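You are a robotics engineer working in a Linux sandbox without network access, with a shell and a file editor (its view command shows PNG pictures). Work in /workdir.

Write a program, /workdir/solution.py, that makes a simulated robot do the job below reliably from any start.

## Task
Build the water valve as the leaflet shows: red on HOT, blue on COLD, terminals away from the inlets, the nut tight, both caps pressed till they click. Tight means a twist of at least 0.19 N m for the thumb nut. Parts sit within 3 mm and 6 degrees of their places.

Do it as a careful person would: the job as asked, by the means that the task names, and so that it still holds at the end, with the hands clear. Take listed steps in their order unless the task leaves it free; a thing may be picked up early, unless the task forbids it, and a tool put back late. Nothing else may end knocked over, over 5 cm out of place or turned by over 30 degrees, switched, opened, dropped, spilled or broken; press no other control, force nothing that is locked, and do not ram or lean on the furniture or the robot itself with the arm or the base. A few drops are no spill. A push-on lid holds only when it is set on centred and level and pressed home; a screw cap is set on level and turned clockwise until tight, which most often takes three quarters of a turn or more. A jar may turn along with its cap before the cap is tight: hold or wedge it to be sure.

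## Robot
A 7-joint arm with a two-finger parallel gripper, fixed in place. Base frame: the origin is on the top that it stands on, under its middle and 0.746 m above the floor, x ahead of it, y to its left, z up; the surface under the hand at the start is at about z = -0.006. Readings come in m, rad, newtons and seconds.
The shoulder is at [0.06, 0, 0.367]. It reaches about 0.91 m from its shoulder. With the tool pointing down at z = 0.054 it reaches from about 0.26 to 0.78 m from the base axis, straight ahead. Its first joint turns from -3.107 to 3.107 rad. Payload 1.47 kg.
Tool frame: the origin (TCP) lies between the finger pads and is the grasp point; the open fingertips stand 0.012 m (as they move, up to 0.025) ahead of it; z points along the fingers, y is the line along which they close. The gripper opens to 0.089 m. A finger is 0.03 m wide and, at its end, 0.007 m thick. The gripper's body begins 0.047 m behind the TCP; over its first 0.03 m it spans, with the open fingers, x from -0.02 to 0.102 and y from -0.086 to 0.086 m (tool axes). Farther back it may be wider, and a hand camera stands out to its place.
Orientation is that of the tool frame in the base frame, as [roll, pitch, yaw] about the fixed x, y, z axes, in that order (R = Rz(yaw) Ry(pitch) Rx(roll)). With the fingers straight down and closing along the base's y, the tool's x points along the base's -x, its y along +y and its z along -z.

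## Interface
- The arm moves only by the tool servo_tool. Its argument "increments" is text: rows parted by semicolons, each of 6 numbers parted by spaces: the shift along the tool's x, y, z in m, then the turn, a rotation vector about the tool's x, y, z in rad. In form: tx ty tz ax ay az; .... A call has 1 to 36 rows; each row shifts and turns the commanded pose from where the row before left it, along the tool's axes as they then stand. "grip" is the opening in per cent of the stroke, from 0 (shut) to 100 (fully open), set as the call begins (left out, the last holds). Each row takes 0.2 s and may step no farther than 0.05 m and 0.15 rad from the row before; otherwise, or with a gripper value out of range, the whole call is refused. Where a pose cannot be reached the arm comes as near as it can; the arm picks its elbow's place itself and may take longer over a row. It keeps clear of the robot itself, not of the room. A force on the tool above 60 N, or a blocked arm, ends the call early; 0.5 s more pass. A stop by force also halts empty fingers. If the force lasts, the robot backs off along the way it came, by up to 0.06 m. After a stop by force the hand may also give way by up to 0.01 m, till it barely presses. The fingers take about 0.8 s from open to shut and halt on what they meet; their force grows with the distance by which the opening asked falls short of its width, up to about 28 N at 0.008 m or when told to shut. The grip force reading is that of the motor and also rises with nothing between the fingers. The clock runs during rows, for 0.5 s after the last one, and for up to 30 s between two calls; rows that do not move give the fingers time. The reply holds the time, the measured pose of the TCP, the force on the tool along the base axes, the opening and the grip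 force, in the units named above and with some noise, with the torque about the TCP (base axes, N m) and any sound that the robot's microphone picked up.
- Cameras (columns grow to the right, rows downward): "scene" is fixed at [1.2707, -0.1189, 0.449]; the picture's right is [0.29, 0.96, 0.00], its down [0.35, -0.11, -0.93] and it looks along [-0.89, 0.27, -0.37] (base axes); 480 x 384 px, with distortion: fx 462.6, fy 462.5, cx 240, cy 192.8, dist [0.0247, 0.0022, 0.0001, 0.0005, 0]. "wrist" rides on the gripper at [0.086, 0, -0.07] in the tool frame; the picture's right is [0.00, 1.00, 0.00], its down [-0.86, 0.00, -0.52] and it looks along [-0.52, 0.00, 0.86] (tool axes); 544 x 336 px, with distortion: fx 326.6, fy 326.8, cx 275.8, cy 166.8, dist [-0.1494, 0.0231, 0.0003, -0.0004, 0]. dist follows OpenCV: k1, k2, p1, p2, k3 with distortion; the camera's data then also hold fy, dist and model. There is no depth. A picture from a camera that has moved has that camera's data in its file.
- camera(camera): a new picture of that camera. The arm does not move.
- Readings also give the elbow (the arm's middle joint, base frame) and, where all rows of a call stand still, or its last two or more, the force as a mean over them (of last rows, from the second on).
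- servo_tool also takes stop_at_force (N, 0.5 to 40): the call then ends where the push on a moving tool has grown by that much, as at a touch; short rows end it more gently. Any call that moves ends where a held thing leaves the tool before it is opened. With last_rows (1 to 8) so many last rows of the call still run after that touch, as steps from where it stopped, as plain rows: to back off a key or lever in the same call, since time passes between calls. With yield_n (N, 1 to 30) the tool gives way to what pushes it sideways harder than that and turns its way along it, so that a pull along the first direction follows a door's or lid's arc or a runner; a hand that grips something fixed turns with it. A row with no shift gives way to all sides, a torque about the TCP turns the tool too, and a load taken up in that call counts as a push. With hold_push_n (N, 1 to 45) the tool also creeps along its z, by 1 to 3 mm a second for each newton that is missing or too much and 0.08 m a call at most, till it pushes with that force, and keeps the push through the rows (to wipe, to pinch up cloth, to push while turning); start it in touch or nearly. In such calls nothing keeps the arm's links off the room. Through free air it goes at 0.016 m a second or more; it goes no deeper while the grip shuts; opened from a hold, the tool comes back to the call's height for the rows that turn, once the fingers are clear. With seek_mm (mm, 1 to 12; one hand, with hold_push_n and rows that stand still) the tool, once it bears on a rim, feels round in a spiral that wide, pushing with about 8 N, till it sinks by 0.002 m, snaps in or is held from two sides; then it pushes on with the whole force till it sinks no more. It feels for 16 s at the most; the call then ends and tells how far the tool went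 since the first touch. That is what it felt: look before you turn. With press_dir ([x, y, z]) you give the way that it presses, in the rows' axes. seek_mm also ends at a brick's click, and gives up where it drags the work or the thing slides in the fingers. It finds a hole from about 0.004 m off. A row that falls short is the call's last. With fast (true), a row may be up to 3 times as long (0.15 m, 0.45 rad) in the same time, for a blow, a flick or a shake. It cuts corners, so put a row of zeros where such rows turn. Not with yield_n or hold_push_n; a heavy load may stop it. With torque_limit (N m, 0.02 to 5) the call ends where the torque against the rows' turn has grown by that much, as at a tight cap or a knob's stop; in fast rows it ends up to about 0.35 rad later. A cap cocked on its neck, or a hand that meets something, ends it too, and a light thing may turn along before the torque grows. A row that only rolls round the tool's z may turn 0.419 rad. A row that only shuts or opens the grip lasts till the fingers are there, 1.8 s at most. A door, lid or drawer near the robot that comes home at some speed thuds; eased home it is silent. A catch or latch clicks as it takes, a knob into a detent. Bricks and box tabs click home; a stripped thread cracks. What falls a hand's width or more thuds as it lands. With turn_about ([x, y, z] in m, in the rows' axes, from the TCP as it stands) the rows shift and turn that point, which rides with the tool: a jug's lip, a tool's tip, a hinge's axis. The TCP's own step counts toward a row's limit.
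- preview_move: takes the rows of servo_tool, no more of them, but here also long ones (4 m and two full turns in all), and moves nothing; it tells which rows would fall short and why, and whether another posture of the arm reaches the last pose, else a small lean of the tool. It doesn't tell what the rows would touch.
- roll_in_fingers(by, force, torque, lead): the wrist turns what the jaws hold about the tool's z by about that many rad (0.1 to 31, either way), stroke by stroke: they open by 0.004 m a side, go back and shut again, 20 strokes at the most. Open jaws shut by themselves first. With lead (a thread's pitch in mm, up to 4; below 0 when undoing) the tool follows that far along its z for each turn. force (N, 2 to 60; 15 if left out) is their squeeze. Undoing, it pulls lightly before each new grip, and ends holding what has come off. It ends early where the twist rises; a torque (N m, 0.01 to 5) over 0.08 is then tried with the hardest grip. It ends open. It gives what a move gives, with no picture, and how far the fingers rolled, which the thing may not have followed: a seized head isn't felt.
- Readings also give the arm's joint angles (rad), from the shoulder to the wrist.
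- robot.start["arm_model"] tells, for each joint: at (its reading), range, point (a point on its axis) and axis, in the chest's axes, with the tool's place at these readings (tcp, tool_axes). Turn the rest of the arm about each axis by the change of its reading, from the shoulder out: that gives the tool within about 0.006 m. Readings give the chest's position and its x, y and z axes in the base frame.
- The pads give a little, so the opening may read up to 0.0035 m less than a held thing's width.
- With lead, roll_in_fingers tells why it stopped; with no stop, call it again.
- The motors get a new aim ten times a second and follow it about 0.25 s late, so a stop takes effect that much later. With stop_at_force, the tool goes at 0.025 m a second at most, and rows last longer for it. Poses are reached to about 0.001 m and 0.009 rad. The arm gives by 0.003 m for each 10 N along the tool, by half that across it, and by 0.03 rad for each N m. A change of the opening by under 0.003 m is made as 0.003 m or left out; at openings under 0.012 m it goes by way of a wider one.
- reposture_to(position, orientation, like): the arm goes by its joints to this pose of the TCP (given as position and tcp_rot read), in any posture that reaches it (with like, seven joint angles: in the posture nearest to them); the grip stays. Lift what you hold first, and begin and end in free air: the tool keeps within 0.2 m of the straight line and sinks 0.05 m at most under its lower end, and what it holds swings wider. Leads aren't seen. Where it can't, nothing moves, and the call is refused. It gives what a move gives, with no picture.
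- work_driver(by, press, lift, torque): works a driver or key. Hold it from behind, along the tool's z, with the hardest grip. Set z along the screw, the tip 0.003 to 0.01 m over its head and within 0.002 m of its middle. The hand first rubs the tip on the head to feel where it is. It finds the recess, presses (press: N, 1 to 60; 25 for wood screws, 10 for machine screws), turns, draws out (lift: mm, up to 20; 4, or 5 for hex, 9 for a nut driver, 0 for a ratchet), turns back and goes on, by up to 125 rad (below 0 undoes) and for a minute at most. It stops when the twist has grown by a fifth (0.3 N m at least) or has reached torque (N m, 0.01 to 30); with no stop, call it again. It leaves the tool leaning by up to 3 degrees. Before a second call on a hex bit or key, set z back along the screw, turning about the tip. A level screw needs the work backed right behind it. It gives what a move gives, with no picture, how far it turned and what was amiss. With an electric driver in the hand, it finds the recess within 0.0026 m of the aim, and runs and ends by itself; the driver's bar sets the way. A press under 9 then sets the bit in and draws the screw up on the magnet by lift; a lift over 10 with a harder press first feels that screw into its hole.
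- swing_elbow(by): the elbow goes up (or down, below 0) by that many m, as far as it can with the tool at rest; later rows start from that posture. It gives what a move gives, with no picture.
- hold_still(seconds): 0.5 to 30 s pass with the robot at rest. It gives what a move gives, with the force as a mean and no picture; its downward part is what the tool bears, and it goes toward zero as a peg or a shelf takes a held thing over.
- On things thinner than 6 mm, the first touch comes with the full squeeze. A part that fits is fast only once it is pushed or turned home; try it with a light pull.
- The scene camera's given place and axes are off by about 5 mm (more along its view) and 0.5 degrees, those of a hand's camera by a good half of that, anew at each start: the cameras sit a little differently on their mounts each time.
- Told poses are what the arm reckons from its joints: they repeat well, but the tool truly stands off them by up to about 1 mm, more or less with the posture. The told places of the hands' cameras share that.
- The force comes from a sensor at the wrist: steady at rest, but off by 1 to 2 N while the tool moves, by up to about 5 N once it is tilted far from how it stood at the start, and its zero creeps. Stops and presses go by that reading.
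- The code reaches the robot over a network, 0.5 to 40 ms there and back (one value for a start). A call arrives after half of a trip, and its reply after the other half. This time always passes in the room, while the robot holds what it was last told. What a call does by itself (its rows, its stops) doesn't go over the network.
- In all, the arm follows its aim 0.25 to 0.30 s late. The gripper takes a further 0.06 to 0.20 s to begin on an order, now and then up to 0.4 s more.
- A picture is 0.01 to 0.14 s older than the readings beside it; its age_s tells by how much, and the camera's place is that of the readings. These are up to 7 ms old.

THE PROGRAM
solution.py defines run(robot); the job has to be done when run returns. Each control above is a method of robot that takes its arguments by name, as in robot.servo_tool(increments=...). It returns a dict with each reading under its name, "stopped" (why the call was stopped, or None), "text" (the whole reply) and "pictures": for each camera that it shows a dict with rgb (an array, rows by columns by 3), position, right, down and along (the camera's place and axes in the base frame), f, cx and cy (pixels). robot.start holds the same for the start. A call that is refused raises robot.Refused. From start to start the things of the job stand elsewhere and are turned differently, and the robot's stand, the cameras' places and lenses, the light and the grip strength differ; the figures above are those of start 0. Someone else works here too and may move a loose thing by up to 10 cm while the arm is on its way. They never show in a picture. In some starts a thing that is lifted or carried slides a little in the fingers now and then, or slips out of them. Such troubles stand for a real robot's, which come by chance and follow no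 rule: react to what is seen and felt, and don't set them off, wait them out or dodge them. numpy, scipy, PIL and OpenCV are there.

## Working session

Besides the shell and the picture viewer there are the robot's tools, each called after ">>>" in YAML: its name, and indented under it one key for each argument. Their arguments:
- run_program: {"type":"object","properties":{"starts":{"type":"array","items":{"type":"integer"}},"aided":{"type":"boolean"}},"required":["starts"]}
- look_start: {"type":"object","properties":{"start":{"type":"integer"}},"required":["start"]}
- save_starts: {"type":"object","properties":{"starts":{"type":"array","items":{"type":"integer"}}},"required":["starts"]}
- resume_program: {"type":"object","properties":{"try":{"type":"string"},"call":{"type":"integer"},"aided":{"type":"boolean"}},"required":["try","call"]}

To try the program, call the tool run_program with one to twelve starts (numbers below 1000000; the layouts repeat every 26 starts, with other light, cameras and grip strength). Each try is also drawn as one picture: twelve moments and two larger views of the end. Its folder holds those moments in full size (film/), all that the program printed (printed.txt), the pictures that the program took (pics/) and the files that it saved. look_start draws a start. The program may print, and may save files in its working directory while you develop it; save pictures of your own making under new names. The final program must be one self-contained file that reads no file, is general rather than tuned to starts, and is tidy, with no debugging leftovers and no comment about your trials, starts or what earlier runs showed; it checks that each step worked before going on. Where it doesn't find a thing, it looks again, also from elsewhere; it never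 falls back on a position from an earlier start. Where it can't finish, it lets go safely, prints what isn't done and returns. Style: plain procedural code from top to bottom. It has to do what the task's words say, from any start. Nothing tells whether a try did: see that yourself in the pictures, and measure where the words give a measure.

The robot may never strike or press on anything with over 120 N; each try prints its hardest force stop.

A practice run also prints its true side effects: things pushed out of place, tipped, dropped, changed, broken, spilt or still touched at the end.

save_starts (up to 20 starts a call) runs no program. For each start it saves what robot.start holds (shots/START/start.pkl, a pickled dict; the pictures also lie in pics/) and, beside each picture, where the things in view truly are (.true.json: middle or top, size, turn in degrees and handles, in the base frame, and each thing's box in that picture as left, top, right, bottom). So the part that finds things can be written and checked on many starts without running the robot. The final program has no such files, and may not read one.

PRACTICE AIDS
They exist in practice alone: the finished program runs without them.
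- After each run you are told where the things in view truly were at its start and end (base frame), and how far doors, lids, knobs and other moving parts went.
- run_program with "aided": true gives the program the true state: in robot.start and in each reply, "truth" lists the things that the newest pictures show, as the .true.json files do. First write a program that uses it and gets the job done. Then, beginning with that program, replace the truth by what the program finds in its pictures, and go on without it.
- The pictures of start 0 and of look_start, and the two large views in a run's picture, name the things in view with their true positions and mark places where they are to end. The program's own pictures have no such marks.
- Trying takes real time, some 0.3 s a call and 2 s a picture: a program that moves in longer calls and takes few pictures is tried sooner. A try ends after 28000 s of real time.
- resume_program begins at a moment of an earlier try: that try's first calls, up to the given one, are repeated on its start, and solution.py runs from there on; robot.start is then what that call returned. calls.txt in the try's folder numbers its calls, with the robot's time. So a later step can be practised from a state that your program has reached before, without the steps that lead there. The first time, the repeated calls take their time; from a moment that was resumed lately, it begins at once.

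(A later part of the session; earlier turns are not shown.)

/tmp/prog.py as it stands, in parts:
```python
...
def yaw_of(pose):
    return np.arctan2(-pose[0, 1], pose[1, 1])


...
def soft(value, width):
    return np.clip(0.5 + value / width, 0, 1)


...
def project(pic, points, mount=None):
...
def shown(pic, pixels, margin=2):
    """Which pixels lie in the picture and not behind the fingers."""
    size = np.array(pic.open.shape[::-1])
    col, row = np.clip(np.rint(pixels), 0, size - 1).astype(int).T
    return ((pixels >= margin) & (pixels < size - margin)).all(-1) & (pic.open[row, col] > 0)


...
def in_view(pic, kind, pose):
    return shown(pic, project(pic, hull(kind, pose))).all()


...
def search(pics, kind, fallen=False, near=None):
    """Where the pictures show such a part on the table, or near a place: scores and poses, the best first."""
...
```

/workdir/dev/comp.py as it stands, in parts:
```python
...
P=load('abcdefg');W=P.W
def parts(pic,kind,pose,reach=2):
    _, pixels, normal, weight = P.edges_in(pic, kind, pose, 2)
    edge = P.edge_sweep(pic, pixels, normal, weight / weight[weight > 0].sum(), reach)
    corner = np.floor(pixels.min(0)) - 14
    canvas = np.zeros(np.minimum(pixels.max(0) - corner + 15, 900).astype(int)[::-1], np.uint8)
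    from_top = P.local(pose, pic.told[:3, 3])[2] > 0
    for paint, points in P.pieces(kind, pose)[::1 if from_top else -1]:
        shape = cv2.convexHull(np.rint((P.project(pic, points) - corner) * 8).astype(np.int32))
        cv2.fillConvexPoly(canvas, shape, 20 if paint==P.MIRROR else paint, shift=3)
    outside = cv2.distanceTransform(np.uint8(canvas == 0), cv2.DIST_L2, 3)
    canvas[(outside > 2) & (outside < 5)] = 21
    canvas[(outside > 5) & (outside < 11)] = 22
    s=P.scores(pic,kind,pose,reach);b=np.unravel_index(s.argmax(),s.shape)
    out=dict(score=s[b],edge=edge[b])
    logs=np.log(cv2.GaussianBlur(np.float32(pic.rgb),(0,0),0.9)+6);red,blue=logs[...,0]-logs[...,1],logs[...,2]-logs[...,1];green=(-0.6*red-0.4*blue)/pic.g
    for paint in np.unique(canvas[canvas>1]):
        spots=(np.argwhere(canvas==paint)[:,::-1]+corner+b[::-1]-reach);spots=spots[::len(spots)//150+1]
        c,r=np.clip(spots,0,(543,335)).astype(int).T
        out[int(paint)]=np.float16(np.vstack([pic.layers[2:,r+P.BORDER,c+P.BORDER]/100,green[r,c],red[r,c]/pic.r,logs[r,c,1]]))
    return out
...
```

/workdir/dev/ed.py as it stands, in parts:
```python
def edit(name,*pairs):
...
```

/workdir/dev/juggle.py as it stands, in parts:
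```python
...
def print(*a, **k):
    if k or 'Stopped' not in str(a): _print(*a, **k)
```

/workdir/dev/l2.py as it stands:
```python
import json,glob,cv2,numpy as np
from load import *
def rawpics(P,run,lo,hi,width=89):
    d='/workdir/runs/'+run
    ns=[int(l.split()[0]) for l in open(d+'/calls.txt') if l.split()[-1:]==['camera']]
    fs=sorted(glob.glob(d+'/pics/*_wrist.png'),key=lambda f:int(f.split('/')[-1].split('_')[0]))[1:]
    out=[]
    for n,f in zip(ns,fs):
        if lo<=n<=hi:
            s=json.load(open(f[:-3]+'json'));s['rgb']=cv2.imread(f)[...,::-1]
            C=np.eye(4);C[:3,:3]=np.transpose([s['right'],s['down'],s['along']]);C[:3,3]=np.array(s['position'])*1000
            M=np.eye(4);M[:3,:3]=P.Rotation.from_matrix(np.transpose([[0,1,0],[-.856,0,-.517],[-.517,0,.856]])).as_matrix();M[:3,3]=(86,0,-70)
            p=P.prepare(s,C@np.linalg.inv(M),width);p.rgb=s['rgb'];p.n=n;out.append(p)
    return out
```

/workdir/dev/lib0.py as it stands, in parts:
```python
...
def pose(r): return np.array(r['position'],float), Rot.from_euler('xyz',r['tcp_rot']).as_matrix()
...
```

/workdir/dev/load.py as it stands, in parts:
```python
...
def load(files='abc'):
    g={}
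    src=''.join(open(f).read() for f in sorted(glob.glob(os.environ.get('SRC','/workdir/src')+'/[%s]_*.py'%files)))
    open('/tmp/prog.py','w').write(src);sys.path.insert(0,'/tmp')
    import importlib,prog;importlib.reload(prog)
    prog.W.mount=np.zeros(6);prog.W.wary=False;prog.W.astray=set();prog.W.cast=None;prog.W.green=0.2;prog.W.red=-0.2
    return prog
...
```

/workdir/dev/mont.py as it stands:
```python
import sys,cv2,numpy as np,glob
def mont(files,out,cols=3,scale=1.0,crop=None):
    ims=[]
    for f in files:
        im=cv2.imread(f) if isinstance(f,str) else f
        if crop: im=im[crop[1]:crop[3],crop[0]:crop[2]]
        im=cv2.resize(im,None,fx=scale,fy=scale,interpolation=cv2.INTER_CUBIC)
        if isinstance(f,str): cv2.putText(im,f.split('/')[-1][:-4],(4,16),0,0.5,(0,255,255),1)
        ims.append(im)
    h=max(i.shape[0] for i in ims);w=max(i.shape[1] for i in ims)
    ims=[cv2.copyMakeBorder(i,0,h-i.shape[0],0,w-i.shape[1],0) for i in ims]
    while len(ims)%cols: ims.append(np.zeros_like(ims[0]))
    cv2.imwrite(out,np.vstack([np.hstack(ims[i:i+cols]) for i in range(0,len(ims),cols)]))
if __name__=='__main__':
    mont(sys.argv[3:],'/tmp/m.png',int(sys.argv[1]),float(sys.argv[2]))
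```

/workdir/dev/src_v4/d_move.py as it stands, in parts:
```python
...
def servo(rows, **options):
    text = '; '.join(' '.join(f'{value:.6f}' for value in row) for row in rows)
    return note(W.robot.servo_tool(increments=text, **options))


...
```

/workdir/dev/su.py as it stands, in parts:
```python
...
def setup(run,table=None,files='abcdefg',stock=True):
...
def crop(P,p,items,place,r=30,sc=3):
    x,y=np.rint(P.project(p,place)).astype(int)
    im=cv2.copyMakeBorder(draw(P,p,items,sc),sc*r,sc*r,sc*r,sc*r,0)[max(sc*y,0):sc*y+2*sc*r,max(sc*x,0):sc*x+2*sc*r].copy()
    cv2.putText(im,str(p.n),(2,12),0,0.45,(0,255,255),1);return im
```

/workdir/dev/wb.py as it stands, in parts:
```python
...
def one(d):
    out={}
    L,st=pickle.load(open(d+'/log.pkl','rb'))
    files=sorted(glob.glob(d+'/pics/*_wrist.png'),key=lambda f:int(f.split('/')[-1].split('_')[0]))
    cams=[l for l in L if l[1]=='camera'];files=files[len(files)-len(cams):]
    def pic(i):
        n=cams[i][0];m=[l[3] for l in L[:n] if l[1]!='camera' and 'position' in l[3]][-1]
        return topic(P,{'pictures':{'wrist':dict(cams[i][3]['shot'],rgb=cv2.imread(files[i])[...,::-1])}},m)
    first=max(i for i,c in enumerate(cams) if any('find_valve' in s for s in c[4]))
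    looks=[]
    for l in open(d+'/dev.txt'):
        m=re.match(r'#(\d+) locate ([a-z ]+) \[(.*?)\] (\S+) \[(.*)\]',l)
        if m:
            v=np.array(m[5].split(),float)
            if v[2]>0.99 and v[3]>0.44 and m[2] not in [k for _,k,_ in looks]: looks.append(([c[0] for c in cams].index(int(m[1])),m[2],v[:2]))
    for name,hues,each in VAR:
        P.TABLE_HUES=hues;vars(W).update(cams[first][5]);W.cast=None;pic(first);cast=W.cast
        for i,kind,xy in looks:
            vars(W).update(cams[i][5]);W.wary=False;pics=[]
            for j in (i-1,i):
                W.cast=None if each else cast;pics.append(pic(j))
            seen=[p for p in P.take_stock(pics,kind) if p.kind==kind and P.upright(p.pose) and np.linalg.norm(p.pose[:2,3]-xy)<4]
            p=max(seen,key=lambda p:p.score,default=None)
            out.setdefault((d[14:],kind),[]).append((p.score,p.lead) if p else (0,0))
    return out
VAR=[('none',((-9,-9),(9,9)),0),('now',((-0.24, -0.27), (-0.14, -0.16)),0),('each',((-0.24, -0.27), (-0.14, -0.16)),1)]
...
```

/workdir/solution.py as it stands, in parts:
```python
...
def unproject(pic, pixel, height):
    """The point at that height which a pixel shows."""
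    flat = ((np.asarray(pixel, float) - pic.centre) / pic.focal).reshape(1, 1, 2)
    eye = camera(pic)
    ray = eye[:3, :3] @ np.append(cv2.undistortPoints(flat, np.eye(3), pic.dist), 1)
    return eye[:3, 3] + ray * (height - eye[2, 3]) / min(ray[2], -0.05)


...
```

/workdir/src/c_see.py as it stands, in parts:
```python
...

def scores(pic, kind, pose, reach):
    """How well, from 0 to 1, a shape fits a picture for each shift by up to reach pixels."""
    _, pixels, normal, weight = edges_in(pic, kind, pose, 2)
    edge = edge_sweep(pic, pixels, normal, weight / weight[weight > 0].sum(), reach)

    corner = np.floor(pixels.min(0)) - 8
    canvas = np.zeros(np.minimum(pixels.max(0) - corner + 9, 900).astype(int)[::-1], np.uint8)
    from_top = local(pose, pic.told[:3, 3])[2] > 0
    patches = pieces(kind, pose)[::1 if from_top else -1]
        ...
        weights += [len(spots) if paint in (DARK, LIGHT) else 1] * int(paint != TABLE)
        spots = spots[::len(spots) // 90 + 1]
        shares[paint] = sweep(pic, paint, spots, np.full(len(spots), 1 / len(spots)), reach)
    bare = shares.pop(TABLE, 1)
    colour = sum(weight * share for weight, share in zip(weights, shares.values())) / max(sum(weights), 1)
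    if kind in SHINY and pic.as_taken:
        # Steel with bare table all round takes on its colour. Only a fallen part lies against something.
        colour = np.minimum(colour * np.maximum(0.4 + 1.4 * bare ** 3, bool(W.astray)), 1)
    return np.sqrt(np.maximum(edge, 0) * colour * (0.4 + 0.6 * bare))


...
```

View /tmp/m.png

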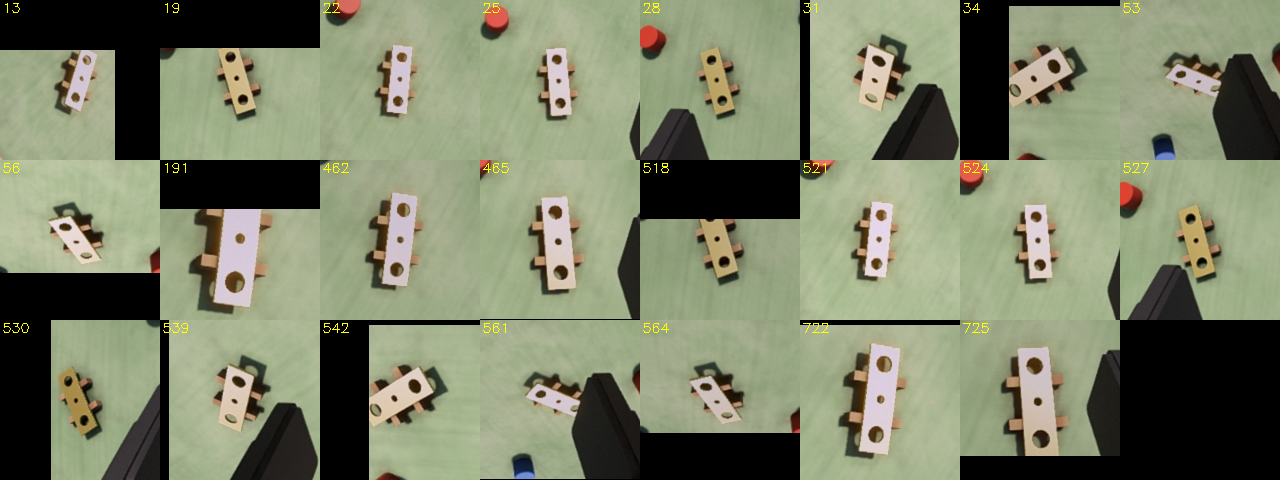

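```bash
cd /workdir/dev; python3 - <<'E'
from su import *
P=load('abcdefg');W=P.W
pics=rawpics(P,'046_start151',0,470)
c=np.array([762,170,9.])+14*np.array([np.cos(.35),np.sin(.35),0])
for p in pics:
    if P.shown(p,P.project(p,c),20) or p.n<12:
        b=cv2.GaussianBlur(np.float32(p.rgb),(0,0),.9);x,y=np.rint(P.project(p,c)).astype(int).clip(0,(543,335))
        print(p.n,b[y,x],b.max((0,1)),np.median(b,axis=(0,1)))
E
cat ../runs/046_start150/printed.txt; sed -n 395,450p ../runs/046_start150/calls.txt | tr '\n' ';' | sed 's/servo_tool//g'; echo; python3 - <<'E'
import pickle,glob
for d in sorted(glob.glob('/workdir/runs/0[234]*/log.pkl')):
    try: L,st=pickle.load(open(d,'rb'))
    except Exception: continue
    for l in L:
        s=l[3].get('stopped') or ''
        if 'force' in s and 'asked' not in s: print(d[14:-8],l[0],l[1],[x.split(':')[0] for x in l[4][:4]],s[:110])
E
```

```text
4 [56.63 67.25 51.18] [244.89 233.01 235.15] [149.96 163.01 125.11]
7 [144.06 158.91 121.76] [222.28 208.54 222.49] [137.52 150.04 112.89]
10 [214.58 175.41 145.53] [245.61 237.43 239.18] [153.3  167.54 127.98]
13 [209.93 197.05 213.61] [234.91 223.28 227.12] [147.02 161.05 123.3 ]
19 [206.23 184.73 137.81] [244.95 220.74 236.57] [152.51 168.1  128.88]
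22 [210.93 197.97 214.66] [235.66 212.61 224.61] [153.27 163.9  131.43]
25 [219.29 204.67 215.13] [224.46 209.7  224.46] [157.77 169.94 135.53]
28 [188.75 166.09 105.13] [212.23 177.95 210.21] [142.84 157.74 121.24]
31 [224.27 202.11 177.46] [244.61 234.28 241.69] [159.6  170.53 135.58]
34 [204.8  185.29 162.16] [234.84 214.32 225.85] [147.13 158.7  123.23]
53 [202.22 189.02 198.14] [219.04 207.77 213.14] [138.57 151.78 117.58]
56 [231.79 213.64 203.95] [249.27 241.22 246.43] [163.93 175.46 139.61]
462 [206.94 193.91 210.17] [235.26 204.19 228.39] [149.22 160.68 127.72]
465 [220.42 207.62 212.68] [225.35 210.4  224.79] [156.93 171.05 134.7 ]
468 [187.18 160.38  89.73] [225.55 190.28 224.81] [155.91 172.77 133.56]
All parts are fitted.
395 605.0 s ;396 635.9 s roll_in_fingers;397 637.1 s ;398 642.2 s ;399 672.8 s roll_in_fingers;400 674.0 s ;401 679.1 s ;402 709.8 s roll_in_fingers;403 711.0 s ;404 716.1 s ;405 771.6 s roll_in_fingers;406 772.7 s ;407 777.3 s ;408 778.5 s ;409 779.8 s ;410 783.8 s ;411 785.4 s ;412 786.1 s ;413 787.4 s reposture_to;414 788.6 s ;415 788.6 s camera;416 789.4 s ;417 790.4 s ;418 791.6 s reposture_to;419 792.7 s ;420 792.8 s camera;421 794.3 s ;422 795.2 s ;423 796.3 s reposture_to;424 797.8 s ;425 800.0 s ;426 800.0 s camera;427 801.8 s ;428 803.4 s ;429 803.4 s camera;430 805.1 s ;431 806.5 s ;432 809.4 s ;433 810.6 s ;434 812.5 s reposture_to;435 814.1 s ;436 814.1 s camera;437 815.2 s ;438 817.1 s ;439 818.4 s ;440 821.9 s ;441 823.5 s ;442 824.8 s ;443 826.2 s ;444 830.0 s ;445 831.6 s ;446 832.7 s ;447 834.8 s reposture_to;448 835.9 s ;449 835.9 s camera;450 836.7 s ;
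023_start41 150 servo_tool ['servo', 'press', 'lower_in', 'lower_in'] stopped in row 3: the force on the tool passed its limit at 60 N (the readings are from after the stop); the c
028_start56 599 servo_tool ['servo', 'slide', 'square_up', 'fit'] stopped in row 14: the force on the tool passed its limit at 72 N (the readings are from after the stop); the 
028_start64 160 servo_tool ['servo', 'press', 'lower_in', 'fit'] stopped in row 3: the force on the tool passed its limit at 60 N (the readings are from after the stop); the c
```

```bash
cd /workdir/dev; python3 - <<'E'
t0=0
for l in open('../runs/046_start150/calls.txt'):
    p=l.split()
    try: t=float(p[1])
    except: continue
    if t-t0>5.5: print(p[0],round(t-t0,1),p[3],end='; ')
    t0=t
import pickle
for r,n in (('023_start41',150),('028_start64',160)):
    L,st=pickle.load(open('../runs/%s/log.pkl'%r,'rb'))
    print()
    for l in L[n-3:n+1]: print(l[0],{a:b for a,b in l[2].items() if a!='increments'},l[3]['time_s'],l[3]['position'],l[3]['contact_force'],l[3]['stopped'])
E
cat > e.py <<'E'
from ed import edit
edit('c',('''    dark, glint = soft(dimness - 0.35, 0.3), 0.65 * np.maximum(soft(-dimness - 0.3, 0.2), soft(rgb.min(2) - 215, 30))
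''','''    dark = soft(dimness - 0.35, 0.3)
    glint = 0.65 * np.maximum(soft(-dimness - GL[0], GL[1]), soft(rgb.min(2) - GL[2], GL[3]))
'''))
E
python3 e.py; echo 'GL=(0.1,0.4,200,60)' >> ../src/a_head.py
cat > q.py <<'E'
from su import *
P,W=setup('046_start151',table=-5.0,stock=False);W.wary=False
for GL in ((0.3,0.2,215,30),(0.1,0.4,200,60),(0.05,0.3,200,60)):
    P.GL=GL
    for lo,hi in ((0,56),(450,471),(710,731)):
        pics=rawpics(P,'046_start151',lo,hi)
        print(GL,lo,[(round(float(s),2),p[:2,3].round()) for s,p in P.search(pics,'yoke plate')][:4])
E
python3 q.py
```

```text
57 5.9 reposture_to; 62 23.6 reposture_to; 258 5.8 servo_tool; 300 6.9 servo_tool; 393 30.5 roll_in_fingers; 396 30.9 roll_in_fingers; 399 30.6 roll_in_fingers; 402 30.7 roll_in_fingers; 405 55.5 roll_in_fingers; 
148 {'stop_at_force': 3} 208.6 [0.389, 0.2461, 0.0896] [-0.2, -0.3, 0.1] None
149 {'stop_at_force': 3} 210.5 [0.3888, 0.246, 0.0804] [-0.3, 0.2, -0.3] stopped in row 7: the force on the tool changed by as much as was asked; the commanded pose now lies on the row's line, as far along as the tool got
150 {'hold_push_n': 8, 'press_dir': [0.0029999955000020243, 0.003592629694411733, 0.9999890464594491], 'seek_mm': 2.5} 223.4 [0.3874, 0.2461, 0.0678] [-0.2, -0.3, -0.3] stopped in row 3: the force on the tool passed its limit at 60 N (the readings are from after the stop); the commanded pose is now the measured one
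151 {'grip': 14.719101123595506} 224.8 [0.3886, 0.2458, 0.0678] [0.0, 0.1, -0.2] None

158 {'stop_at_force': 3} 228.5 [0.3795, 0.319, 0.0899] [0.1, 0.2, 0.2] stopped in row 7: the force on the tool changed by as much as was asked; the commanded pose now lies on the row's line, as far along as the tool got
159 {'stop_at_force': 6} 229.8 [0.3797, 0.3192, 0.0896] [0.0, 0.0, 0.1] stopped in row 4: the force on the tool changed by as much as was asked; the commanded pose now lies on the row's line, as far along as the tool got
160 {'hold_push_n': 8, 'press_dir': [0.0029999955000020234, 0.0004073445658840055, 0.9999954170382], 'seek_mm': 2.5} 237.0 [0.379, 0.3211, 0.0767] [1.6, -2.2, 1.2] stopped in row 3: the force on the tool passed its limit at 60 N (the readings are from after the stop); the commanded pose is now the measured one
161 {'grip': 14.606741573033707} 238.3 [0.3794, 0.3208, 0.0762] [0.5, 0.6, 1.4] None
valve 0.75 cast None
leaflet [ 75. 150.] 0.0
valve [519.22 227.36  -5.  ] -5.393061328188889 mount [ 2.71 -0.54  3.12 -3.71  1.52 -1.48]
(0.3, 0.2, 215, 30) 0 [(0.53, array([762., 170.])), (0.52, array([ 885., -204.])), (0.48, array([ 868., -202.])), (0.47, array([ 641., -181.]))]
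(0.3, 0.2, 215, 30) 450 [(0.44, array([ 917., -204.])), (0.34, array([ 833., -197.])), (0.34, array([336., 291.])), (0.33, array([761., 170.]))]
(0.3, 0.2, 215, 30) 710 [(0.47, array([ 727., -193.])), (0.36, array([ 769., -196.])), (0.36, array([762., 169.])), (0.34, array([344., 287.]))]
(0.1, 0.4, 200, 60) 0 [(0.63, array([762., 170.])), (0.47, array([ 641., -181.])), (0.46, array([ 868., -202.])), (0.44, array([ 580., -175.]))]
(0.1, 0.4, 200, 60) 450 [(0.53, array([761., 170.])), (0.44, array([ 932., -207.])), (0.37, array([341., 288.]))]
(0.1, 0.4, 200, 60) 710 [(0.49, array([762., 169.])), (0.47, array([ 727., -193.])), (0.36, array([ 769., -196.])), (0.34, array([343., 287.]))]
(0.05, 0.3, 200, 60) 0 [(0.66, array([762., 170.])), (0.47, array([ 641., -181.])), (0.46, array([ 868., -202.])), (0.43, array([ 443., -161.]))]
(0.05, 0.3, 200, 60) 450 [(0.57, array([761., 170.])), (0.47, array([ 978., -210.])), (0.36, array([326., 295.])), (0.31, array([644., 375.]))]
(0.05, 0.3, 200, 60) 710 [(0.53, array([762., 169.])), (0.47, array([ 727., -193.])), (0.37, array([324., 294.])), (0.36, array([ 769., -196.]))]
```

```bash
cd /workdir/dev; cmp ../solution.py final_046.py && echo same; tail -3 ../src/a_head.py; grep -n "GL\[" ../src/*.py; cat > q.py <<'E'
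from su import *
P,W=setup('046_start151',table=-5.0,stock=False);W.wary=False
for GL,SH in (((0.3,0.2,215,30),1),((0.05,0.3,200,60),1),((0.0,0.3,200,60),1)):
    P.GL=GL;P.SHINY=('plunger','inlet screen')+('yoke plate',)*SH
    for lo,hi in ((0,56),(450,471),(710,731)):
        pics=rawpics(P,'046_start151',lo,hi)
        print(GL,lo,[(round(float(s),2),p[:2,3].round().tolist()) for s,p in P.search(pics,'yoke plate')][:3])
print([(p.n,P.unproject(p,(272,190),-5).round().tolist()[:2]) for p in rawpics(P,'046_start151',360,450)])
E
python3 q.py
python3 - <<'E'
s=open('wb.py').read()
s=s.replace("for name,hues,each in VAR:\n        P.TABLE_HUES=hues;","for P.GL,P.SHINY in VAR:\n        each=0;")
import re
s=re.sub(r"VAR=.*\n","S=('plunger','inlet screen');VAR=[((0.3,0.2,215,30),S),((0.05,0.3,200,60),S+('yoke plate',))]\n",s)
s=s.replace("if v[2]>0.99 and","if 'cap' not in m[2] and 'sol' not in m[2] and v[2]>0.99 and")
s+="    for kind in {k for _,k in R}:\n        B=np.array([v for k,v in R.items() if k[1]==kind]);print(kind,B.mean(0).ravel(),B.min(0).ravel())\n"
open('wg.py','w').write(s)
E
time OMP_NUM_THREADS=1 OPENBLAS_NUM_THREADS=1 python3 wg.py '045*' '034*' '037*'
```

```text
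same


GL=(0.1,0.4,200,60)
../src/c_see.py:49:    glint = 0.65 * np.maximum(soft(-dimness - GL[0], GL[1]), soft(rgb.min(2) - GL[2], GL[3]))
valve 0.75 cast None
leaflet [ 75. 150.] 0.0
valve [519.22 227.36  -5.  ] -5.393061328188889 mount [ 2.71 -0.54  3.12 -3.71  1.52 -1.48]
(0.3, 0.2, 215, 30) 0 [(0.48, [762.0, 170.0]), (0.38, [343.0, 287.0]), (0.37, [542.0, -171.0])]
(0.3, 0.2, 215, 30) 450 [(0.41, [341.0, 288.0]), (0.34, [917.0, -204.0])]
(0.3, 0.2, 215, 30) 710 [(0.41, [344.0, 287.0])]
(0.05, 0.3, 200, 60) 0 [(0.57, [762.0, 170.0]), (0.45, [342.0, 291.0]), (0.34, [443.0, -161.0])]
(0.05, 0.3, 200, 60) 450 [(0.46, [341.0, 288.0]), (0.39, [761.0, 170.0]), (0.34, [942.0, -208.0])]
(0.05, 0.3, 200, 60) 710 [(0.45, [324.0, 294.0]), (0.43, [338.0, 293.0]), (0.35, [762.0, 169.0])]
(0.0, 0.3, 200, 60) 0 [(0.58, [762.0, 170.0]), (0.45, [341.0, 287.0]), (0.34, [443.0, -161.0])]
(0.0, 0.3, 200, 60) 450 [(0.44, [341.0, 288.0]), (0.4, [761.0, 170.0]), (0.33, [918.0, -205.0])]
(0.0, 0.3, 200, 60) 710 [(0.46, [324.0, 294.0]), (0.36, [762.0, 169.0])]
[(362, [539.0, 200.0]), (367, [869.0, -154.0]), (372, [847.0, -241.0]), (377, [288.0, 302.0]), (382, [352.0, 240.0]), (387, [356.0, 266.0]), (391, [371.0, 292.0]), (395, [326.0, 320.0]), (399, [310.0, 294.0]), (403, [436.0, -110.0]), (408, [402.0, -192.0]), (413, [413.0, -165.0]), (417, [428.0, -192.0]), (421, [458.0, -193.0]), (425, [474.0, -167.0]), (429, [460.0, -140.0]), (433, [429.0, -139.0]), (437, [629.0, -131.0]), (442, [603.0, -217.0]), (447, [155.0, 59.0]), (450, [181.0, 283.0])]
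144 mean [0.82 0.41 0.82 0.41]
p3 [0.66 0.2  0.68 0.2 ]
('045_start133', 'yoke plate') [0.45 0.12 0.46 0.14]
inlet screen [0.85 0.31 0.85 0.31] [0.78 0.2  0.78 0.2 ]
yoke plate [0.75 0.31 0.76 0.35] [0.45 0.12 0.46 0.14]
plunger [0.82 0.79 0.82 0.79] [0.69 0.47 0.69 0.47]
diaphragm [0.86 0.37 0.86 0.37] [0.8 0.3 0.8 0.3]
guide tube [0.78 0.42 0.78 0.41] [0.71 0.33 0.71 0.33]
thumb nut [0.87 0.24 0.87 0.23] [0.72 0.19 0.77 0.2 ]
real	4m57.604s
user	9m39.945s
sys	0m2.365s
```

```bash
cd /workdir/dev; cat > q.py <<'E'
from su import *
import inspect
P,W=setup('046_start151',table=-5.0,stock=False);W.wary=False
src=inspect.getsource(P.scores).replace('def scores','def parts').replace('return np.sqrt(np.maximum(edge, 0) * colour * (0.4 + 0.6 * bare))','return np.array([edge.max(),colour.ravel()[edge.argmax()],bare.ravel()[edge.argmax()]])')
exec(src,vars(P))
P.GL=(0.05,0.3,200,60)
pics=rawpics(P,'046_start151',0,56);f=P.search(pics,'yoke plate');pose=f[0][1];print(pose[:3,3],np.degrees(P.yaw_of(pose)))
ims=[]
for p in rawpics(P,'046_start151',0,731):
    if P.in_view(p,'yoke plate',pose):
        print(p.n,P.parts(p,'yoke plate',pose,3))
        if p.n in (22,462,465,722):
            ims.append(crop(P,p,[('yoke plate',pose,'')],pose[:3,3],70,2))
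            B=P.BORDER;p.rgb=np.uint8(2.5*np.dstack([p.layers[i,B:-B,B:-B] for i in (P.BRASS,P.TABLE,P.GREY)]));ims.append(crop(P,p,[],pose[:3,3],70,2))
for s,q in f[1:5]: print(q[:2,3],[P.parts(p,'yoke plate',q,3) for p in pics if P.in_view(p,'yoke plate',q)][:3])
mont(ims,'/tmp/m.png',4)
E
python3 q.py
```

```text
valve 0.75 cast None
leaflet [ 75. 150.] 0.0
valve [519.22 227.36  -5.  ] -5.393061328188889 mount [ 2.71 -0.54  3.12 -3.71  1.52 -1.48]
[761.71 169.67   7.  ] 20.562408281432802
22 [0.9  0.59 0.33]
25 [0.93 0.58 0.46]
28 [0.82 0.94 0.76]
56 [0.77 0.52 0.59]
462 [0.89 0.55 0.31]
465 [0.93 0.58 0.41]
521 [0.88 0.57 0.29]
524 [0.92 0.59 0.45]
564 [0.77 0.51 0.55]
722 [0.88 0.57 0.26]
[ 640.99 -180.96] [array([0.29, 0.94, 0.85], dtype=float32), array([0.38, 0.85, 0.51], dtype=float32)]
[ 868.1  -201.85] [array([0.31, 0.83, 0.78], dtype=float32)]
[ 442.83 -160.85] [array([0.3 , 0.9 , 0.17], dtype=float32), array([0.35, 0.89, 0.65], dtype=float32), array([0.25, 0.  , 0.42], dtype=float32)]
[ 686.81 -184.31] [array([0.34, 0.82, 0.41], dtype=float32)]
```

View /tmp/m.png

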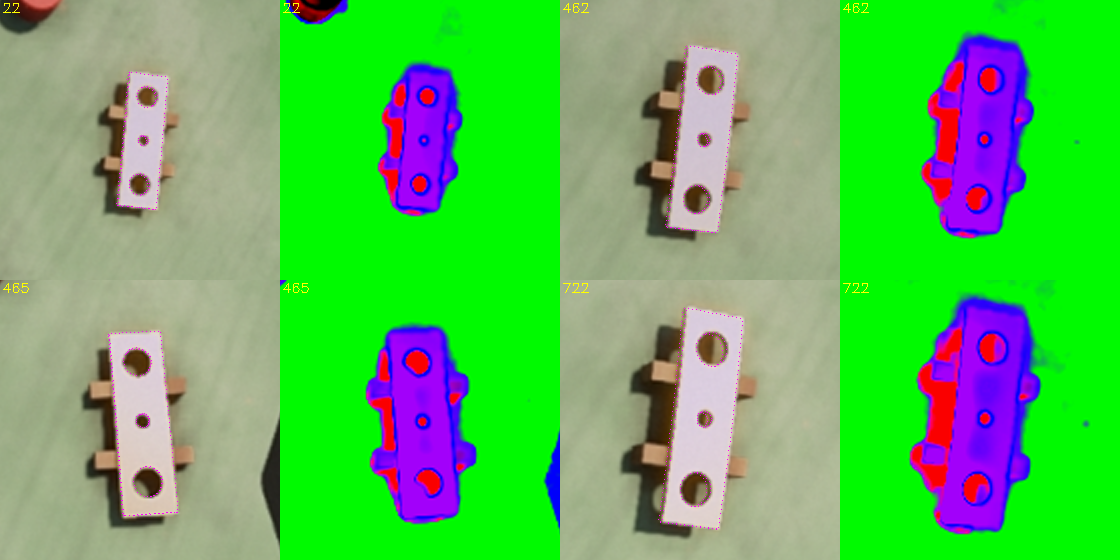

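```bash
cd /workdir/dev; sed -i '/^GL=/d' ../src/a_head.py; cat > e.py <<'E'
from ed import edit
edit('c',('soft(-dimness - GL[0], GL[1]), soft(rgb.min(2) - GL[2], GL[3])','soft(-dimness - 0.05, 0.3), soft(rgb.min(2) - 200, 60)'),
('''    return np.sqrt(np.maximum(edge, 0) * colour * (0.4 + 0.6 * bare))
''','''    score = np.sqrt(np.maximum(edge, 0) * colour * (0.4 + 0.6 * bare))
    # The flat yoke may glare all over, but its outline and holes are enough to tell it.
    return np.maximum(score, edge * (0.7 + 0.2 * colour)) if kind == 'yoke plate' else score
'''))
E
python3 e.py; cat > q.py <<'E'
from su import *
P,W=setup('046_start151',table=-5.0,stock=False);W.wary=False
for lo,hi in ((0,56),(450,471),(710,731)):
    pics=rawpics(P,'046_start151',lo,hi)
    print(lo,[(round(float(s),2),p[:2,3].round().tolist()) for s,p in P.search(pics,'yoke plate')][:3])
E
python3 q.py; python3 build.py
```

```text
valve 0.75 cast None
leaflet [ 75. 150.] 0.0
valve [519.22 227.36  -5.  ] -5.393061328188889 mount [ 2.71 -0.54  3.12 -3.71  1.52 -1.48]
0 [(0.77, [762.0, 170.0]), (0.47, [641.0, -181.0]), (0.46, [868.0, -202.0])]
450 [(0.74, [761.0, 170.0]), (0.47, [978.0, -210.0]), (0.36, [326.0, 295.0])]
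710 [(0.7, [762.0, 169.0]), (0.47, [727.0, -193.0]), (0.37, [324.0, 294.0])]
1585 lines
```

>>> run_program:
  starts: [150,151,133,1033,1049,1119,1097,1030]

```text
start 150: the program ran to its end; ended at 1129 s after 649 calls; force stops 0; side effects: none; picture: runs/047_start150/film.png
truly, at the start (base frame, m): valve diaphragm middle [0.275, 0.079, -0.001], turned 79.0 degrees; valve plunger middle [0.359, 0.017, 0.006], turned -120.0 degrees; guide tube middle [0.507, 0.237, 0.018], turned 92.0 degrees; red solenoid middle [0.538, 0.15, 0.003], turned 103.0 degrees; inlet screen middle [0.152, 0.112, 0.002], turned -31.0 degrees; valve diaphragm middle [0.342, 0.301, -0.001], turned -160.0 degrees; valve plunger middle [0.16, 0.293, 0.006], turned 83.0 degrees; guide tube middle [0.224, 0.16, 0.018], turned 20.0 degrees; blue solenoid middle [0.508, 0.012, 0.003], turned -137.0 degrees; inlet screen middle [0.35, 0.057, 0.002], turned -128.0 degrees; yoke plate middle [0.61, 0.249, 0.004], turned 7.0 degrees; red dust cap middle [0.738, 0.177, 0.003], turned 50.0 degrees; blue dust cap middle [0.408, 0.069, 0.003], turned -41.0 degrees; thumb nut middle [0.663, 0.017, -0.001], turned 86.0 degrees; plunger holder middle [0.232, 0.247, 0.006], turned -5.0 degrees
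truly, at the end (base frame, m): guide tube middle [0.383, 0.185, 0.057], turned 76.0 degrees; red solenoid middle [0.384, 0.193, 0.061], turned -6.0 degrees; guide tube middle [0.441, 0.179, 0.057], turned 12.0 degrees; blue solenoid middle [0.442, 0.187, 0.061], turned -7.0 degrees; yoke plate middle [0.412, 0.182, 0.076], turned -6.0 degrees; red dust cap middle [0.378, 0.133, 0.053], turned 126.0 degrees; blue dust cap middle [0.436, 0.127, 0.053], turned 134.0 degrees; thumb nut middle [0.412, 0.182, 0.086], turned 54.0 degrees; plate rest middle [0.61, 0.249, -0.004], turned 7.0 degrees; plunger holder middle [0.232, 0.247, 0.006], turned -5.0 degrees; leaflet middle [0.544, 0.418, 0.123], turned -7.0 degrees
guide tube: it is no longer where it was seen; trying again
All parts are fitted.
real 1262 cpu 87 mem 268

start 151: the program ran to its end; ended at 1166 s after 694 calls; force stops 0; side effects: none; picture: runs/047_start151/film.png
truly, at the start (base frame, m): valve diaphragm middle [0.305, 0.372, 0.004], turned 30.0 degrees; valve plunger middle [0.616, 0.272, 0.011], turned -164.0 degrees; guide tube middle [0.527, 0.076, 0.023], turned 132.0 degrees; red solenoid middle [0.681, -0.06, 0.008], turned 150.0 degrees; inlet screen middle [0.399, 0.235, 0.006], turned 25.0 degrees; valve diaphragm middle [0.325, 0.085, 0.004], turned 179.0 degrees; valve plunger middle [0.504, 0.129, 0.011], turned -177.0 degrees; guide tube middle [0.405, 0.084, 0.023], turned -110.0 degrees; blue solenoid middle [0.512, 0.323, 0.008], turned -62.0 degrees; inlet screen middle [0.358, 0.129, 0.006], turned 126.0 degrees; yoke plate middle [0.762, 0.17, 0.009], turned 20.0 degrees; red dust cap middle [0.818, 0.276, 0.008], turned 161.0 degrees; blue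 dust cap middle [0.867, 0.045, 0.008], turned -170.0 degrees; thumb nut middle [0.544, -0.033, 0.004], turned 109.0 degrees; plunger holder middle [0.339, 0.293, 0.011], turned -5.0 degrees; leaflet middle [0.613, 0.464, 0.128], turned -6.0 degrees
truly, at the end (base frame, m): guide tube middle [0.49, 0.23, 0.062], turned 136.0 degrees; red solenoid middle [0.492, 0.237, 0.066], turned -6.0 degrees; guide tube middle [0.548, 0.226, 0.062], turned -92.0 degrees; blue solenoid middle [0.549, 0.233, 0.066], turned -5.0 degrees; yoke plate middle [0.52, 0.228, 0.08], turned -5.0 degrees; red dust cap middle [0.485, 0.179, 0.058], turned -135.0 degrees; blue dust cap middle [0.543, 0.173, 0.058], turned -88.0 degrees; thumb nut middle [0.519, 0.228, 0.09], turned 68.0 degrees; plate rest middle [0.762, 0.17, 0.001], turned 20.0 degrees; plunger holder middle [0.339, 0.293, 0.011], turned -5.0 degrees; leaflet middle [0.614, 0.475, 0.128], turned -9.0 degrees
diaphragm: it is no longer where it was seen; trying again
All parts are fitted.
real 1258 cpu 93 mem 271

start 133: the program ran to its end; ended at 1039 s after 616 calls; force stops 0; side effects: none; picture: runs/047_start133/film.png
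truly, at the start (base frame, m): valve diaphragm middle [0.523, 0.184, 0.0], turned -150.0 degrees; valve plunger middle [0.399, -0.068, 0.008], turned 111.0 degrees; guide tube middle [0.334, 0.129, 0.019], turned 17.0 degrees; red solenoid middle [0.192, -0.253, 0.005], turned 117.0 degrees; inlet screen middle [0.569, 0.261, 0.003], turned -70.0 degrees; valve diaphragm middle [0.628, 0.061, 0.0], turned -8.0 degrees; valve plunger middle [0.776, 0.245, 0.008], turned -111.0 degrees; guide tube middle [0.311, 0.228, 0.019], turned -12.0 degrees; blue solenoid middle [0.141, -0.188, 0.005], turned -32.0 degrees; inlet screen middle [0.654, 0.214, 0.003], turned 0.0 degrees; yoke plate middle [0.309, -0.131, 0.005], turned -163.0 degrees; red dust cap middle [0.259, 0.126, 0.005], turned -83.0 degrees; blue dust cap middle [0.429, 0.243, 0.005], turned -155.0 degrees; thumb nut middle [0.159, -0.092, 0.0], turned 166.0 degrees; plunger holder middle [0.622, 0.12, -0.001], turned -140.0 degrees; leaflet middle [0.694, -0.1, 0.124], turned -129.0 degrees
truly, at the end (base frame, m): guide tube middle [0.472, 0.056, 0.058], turned 10.0 degrees; red solenoid middle [0.477, 0.051, 0.062], turned -141.0 degrees; guide tube middle [0.427, 0.019, 0.058], turned -32.0 degrees; blue solenoid middle [0.433, 0.014, 0.062], turned -140.0 degrees; yoke plate middle [0.45, 0.038, 0.077], turned 40.0 degrees; red dust cap middle [0.438, 0.097, 0.055], turned -163.0 degrees; blue dust cap middle [0.394, 0.059, 0.055], turned 125.0 degrees; thumb nut middle [0.449, 0.038, 0.087], turned 121.0 degrees; plate rest middle [0.309, -0.131, -0.002], turned -163.0 degrees; plunger holder middle [0.622, 0.12, -0.001], turned -140.0 degrees; leaflet middle [0.694, -0.1, 0.124], turned -129.0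 degrees
All parts are fitted.
real 1093 cpu 72 mem 268

start 1033: the program ran to its end; ended at 1027 s after 592 calls; force stops 0; side effects: none; picture: runs/047_start1033/film.png
truly, at the start (base frame, m): 
truly, at the end (base frame, m): 
All parts are fitted.
real 1107 cpu 79 mem 265

start 1049: the program ran to its end; ended at 1099 s after 643 calls; force stops 0; side effects: none; picture: runs/047_start1049/film.png
truly, at the start (base frame, m): valve diaphragm middle [0.29, -0.025, 0.008], turned 49.0 degrees; valve plunger middle [0.439, 0.134, 0.016], turned 28.0 degrees; guide tube middle [0.57, -0.117, 0.027], turned 170.0 degrees; red solenoid middle [0.681, -0.334, 0.013], turned 11.0 degrees; inlet screen middle [0.237, 0.201, 0.011], turned 0.0 degrees; valve diaphragm middle [0.224, 0.014, 0.008], turned 122.0 degrees; valve plunger middle [0.253, 0.12, 0.016], turned -150.0 degrees; guide tube middle [0.301, 0.236, 0.027], turned 124.0 degrees; blue solenoid middle [0.556, -0.302, 0.013], turned 130.0 degrees; inlet screen middle [0.479, 0.063, 0.011], turned -40.0 degrees; yoke plate middle [0.67, -0.096, 0.013], turned -40.0 degrees; red dust cap middle [0.311, -0.206, 0.013], turned -140.0 degrees; blue dust cap middle [0.63, -0.193, 0.013], turned -126.0 degrees; thumb nut middle [0.311, -0.098, 0.008], turned 141.0 degrees; plate rest middle [0.67, -0.096, 0.006], turned -40.0 degrees; plunger holder middle [0.343, 0.14, 0.016], turned -41.0 degrees
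truly, at the end (base frame, m): guide tube middle [0.475, -0.036, 0.066], turned 179.0 degrees; red solenoid middle [0.436, 0.007, 0.071], turned -40.0 degrees; guide tube middle [0.431, 0.001, 0.066], turned 62.0 degrees; blue solenoid middle [0.48, -0.03, 0.071], turned -41.0 degrees; yoke plate middle [0.453, -0.018, 0.085], turned -41.0 degrees; red dust cap middle [0.396, -0.038, 0.063], turned -51.0 degrees; blue dust cap middle [0.44, -0.076, 0.063], turned -56.0 degrees; thumb nut middle [0.452, -0.017, 0.095], turned 83.0 degrees; plunger holder middle [0.343, 0.14, 0.016], turned -41.0 degrees; plate rest middle [0.67, -0.096, 0.006], turned -40.0 degrees; leaflet middle [0.62, 0.207, 0.132], turned -48.0 degrees
guide tube: it is no longer where it was seen; trying again
All parts are fitted.
real 1169 cpu 93 mem 269

start 1119: the program ran to its end; ended at 1064 s after 620 calls; force stops 0; side effects: none; picture: runs/047_start1119/film.png
truly, at the start (base frame, m): valve plunger middle [0.269, 0.013, 0.009], turned -154.0 degrees; guide tube middle [0.205, 0.363, 0.02], turned -137.0 degrees; red solenoid middle [0.397, 0.04, 0.006], turned -7.0 degrees; inlet screen middle [0.173, 0.153, 0.004], turned -20.0 degrees; valve diaphragm middle [0.475, 0.264, 0.001], turned 156.0 degrees; valve plunger middle [0.448, -0.006, 0.009], turned 139.0 degrees; guide tube middle [0.58, 0.239, 0.02], turned -41.0 degrees; blue solenoid middle [0.738, 0.066, 0.006], turned -4.0 degrees; inlet screen middle [0.358, -0.088, 0.004], turned -97.0 degrees; yoke plate middle [0.673, 0.146, 0.006], turned -31.0 degrees; red dust cap middle [0.734, -0.075, 0.006], turned -85.0 degrees; blue dust cap middle [0.795, 0.029, 0.006], turned 25.0 degrees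; thumb nut middle [0.641, 0.214, 0.001], turned 174.0 degrees
truly, at the end (base frame, m): guide tube middle [0.516, 0.161, 0.059], turned 170.0 degrees; red solenoid middle [0.459, 0.172, 0.064], turned -3.0 degrees; guide tube middle [0.458, 0.164, 0.059], turned -43.0 degrees; blue solenoid middle [0.517, 0.169, 0.064], turned -4.0 degrees; yoke plate middle [0.487, 0.163, 0.078], turned -3.0 degrees; red dust cap middle [0.455, 0.112, 0.056], turned 12.0 degrees; blue dust cap middle [0.513, 0.109, 0.056], turned 110.0 degrees; thumb nut middle [0.487, 0.163, 0.088], turned 121.0 degrees; plate rest middle [0.673, 0.146, -0.001], turned -31.0 degrees; plunger holder middle [0.304, 0.219, 0.0], turned -3.0 degrees; leaflet middle [0.504, 0.437, 0.125], turned 8.0 degrees
All parts are fitted.
real 1139 cpu 86 mem 268

start 1097: the program ran to its end; ended at 1011 s after 608 calls; force stops 0; side effects: none; picture: runs/047_start1097/film.png
truly, at the start (base frame, m): valve diaphragm middle [0.736, -0.121, 0.007], turned -175.0 degrees; valve plunger middle [0.761, -0.214, 0.015], turned -61.0 degrees; guide tube middle [0.671, 0.043, 0.026], turned 121.0 degrees; red solenoid middle [0.373, 0.076, 0.012], turned -24.0 degrees; inlet screen middle [0.589, 0.085, 0.01], turned 64.0 degrees; valve diaphragm middle [0.618, 0.002, 0.007], turned 120.0 degrees; valve plunger middle [0.602, 0.049, 0.015], turned 164.0 degrees; guide tube middle [0.645, -0.213, 0.026], turned -102.0 degrees; blue solenoid middle [0.355, -0.12, 0.012], turned 131.0 degrees; inlet screen middle [0.523, -0.232, 0.01], turned 125.0 degrees; yoke plate middle [0.324, -0.196, 0.012], turned -177.0 degrees; red dust cap middle [0.421, -0.179, 0.012], turned -10.0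 degrees; blue dust cap middle [0.339, -0.294, 0.012], turned 173.0 degrees; thumb nut middle [0.473, 0.046, 0.007], turned 64.0 degrees
truly, at the end (base frame, m): guide tube middle [0.574, -0.139, 0.065], turned 108.0 degrees; red solenoid middle [0.575, -0.146, 0.07], turned -173.0 degrees; guide tube middle [0.516, -0.145, 0.065], turned -95.0 degrees; blue solenoid middle [0.518, -0.153, 0.07], turned -174.0 degrees; yoke plate middle [0.545, -0.142, 0.084], turned -174.0 degrees; red dust cap middle [0.567, -0.087, 0.062], turned -63.0 degrees; blue dust cap middle [0.51, -0.094, 0.062], turned 160.0 degrees; thumb nut middle [0.545, -0.142, 0.094], turned -18.0 degrees; plate rest middle [0.324, -0.196, 0.005], turned -177.0 degrees; plunger holder middle [0.734, -0.168, 0.006], turned -173.0 degrees; leaflet middle [0.613, -0.38, 0.132], turned -171.0 degrees
All parts are fitted.
real 1079 cpu 86 mem 270

start 1030: the program ran to its end; ended at 1090 s after 656 calls; force stops 0; side effects: none; picture: runs/047_start1030/film.png
truly, at the start (base frame, m): valve diaphragm middle [0.21, 0.41, 0.003], turned -6.0 degrees; valve plunger middle [0.166, 0.398, 0.01], turned -112.0 degrees; guide tube middle [0.316, 0.092, 0.022], turned 44.0 degrees; red solenoid middle [0.592, 0.235, 0.007], turned 10.0 degrees; inlet screen middle [0.305, -0.004, 0.005], turned -73.0 degrees; valve diaphragm middle [0.339, 0.163, 0.003], turned -67.0 degrees; valve plunger middle [0.374, 0.197, 0.01], turned 45.0 degrees; guide tube middle [0.246, 0.039, 0.022], turned -174.0 degrees; blue solenoid middle [0.47, 0.148, 0.007], turned 119.0 degrees; inlet screen middle [0.355, 0.371, 0.005], turned 34.0 degrees; yoke plate middle [0.507, 0.418, 0.008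], turned 26.0 degrees; red dust cap middle [0.489, 0.294, 0.007], turned 94.0 degrees; blue dust cap middle [0.623, 0.081, 0.007], turned -17.0 degrees; thumb nut middle [0.596, 0.372, 0.003], turned -127.0 degrees; leaflet middle [0.269, 0.562, 0.127], turned 4.0 degrees; plunger holder middle [0.15, 0.33, 0.001], turned 2.0 degrees
truly, at the end (base frame, m): guide tube middle [0.309, 0.288, 0.061], turned 48.0 degrees; red solenoid middle [0.309, 0.296, 0.065], turned 2.0 degrees; guide tube middle [0.366, 0.29, 0.061], turned -159.0 degrees; blue solenoid middle [0.367, 0.298, 0.065], turned 2.0 degrees; yoke plate middle [0.338, 0.289, 0.079], turned 2.0 degrees; red dust cap middle [0.31, 0.236, 0.057], turned 157.0 degrees; blue dust cap middle [0.368, 0.238, 0.057], turned 66.0 degrees; thumb nut middle [0.337, 0.289, 0.089], turned 165.0 degrees; plate rest middle [0.507, 0.418, 0.0], turned 26.0 degrees; plunger holder middle [0.15, 0.33, 0.001], turned 2.0 degrees; leaflet middle [0.269, 0.562, 0.127], turned 4.0 degrees
blue solenoid: it is no longer where it was seen; trying again
All parts are fitted.
real 1162 cpu 93 mem 273
```

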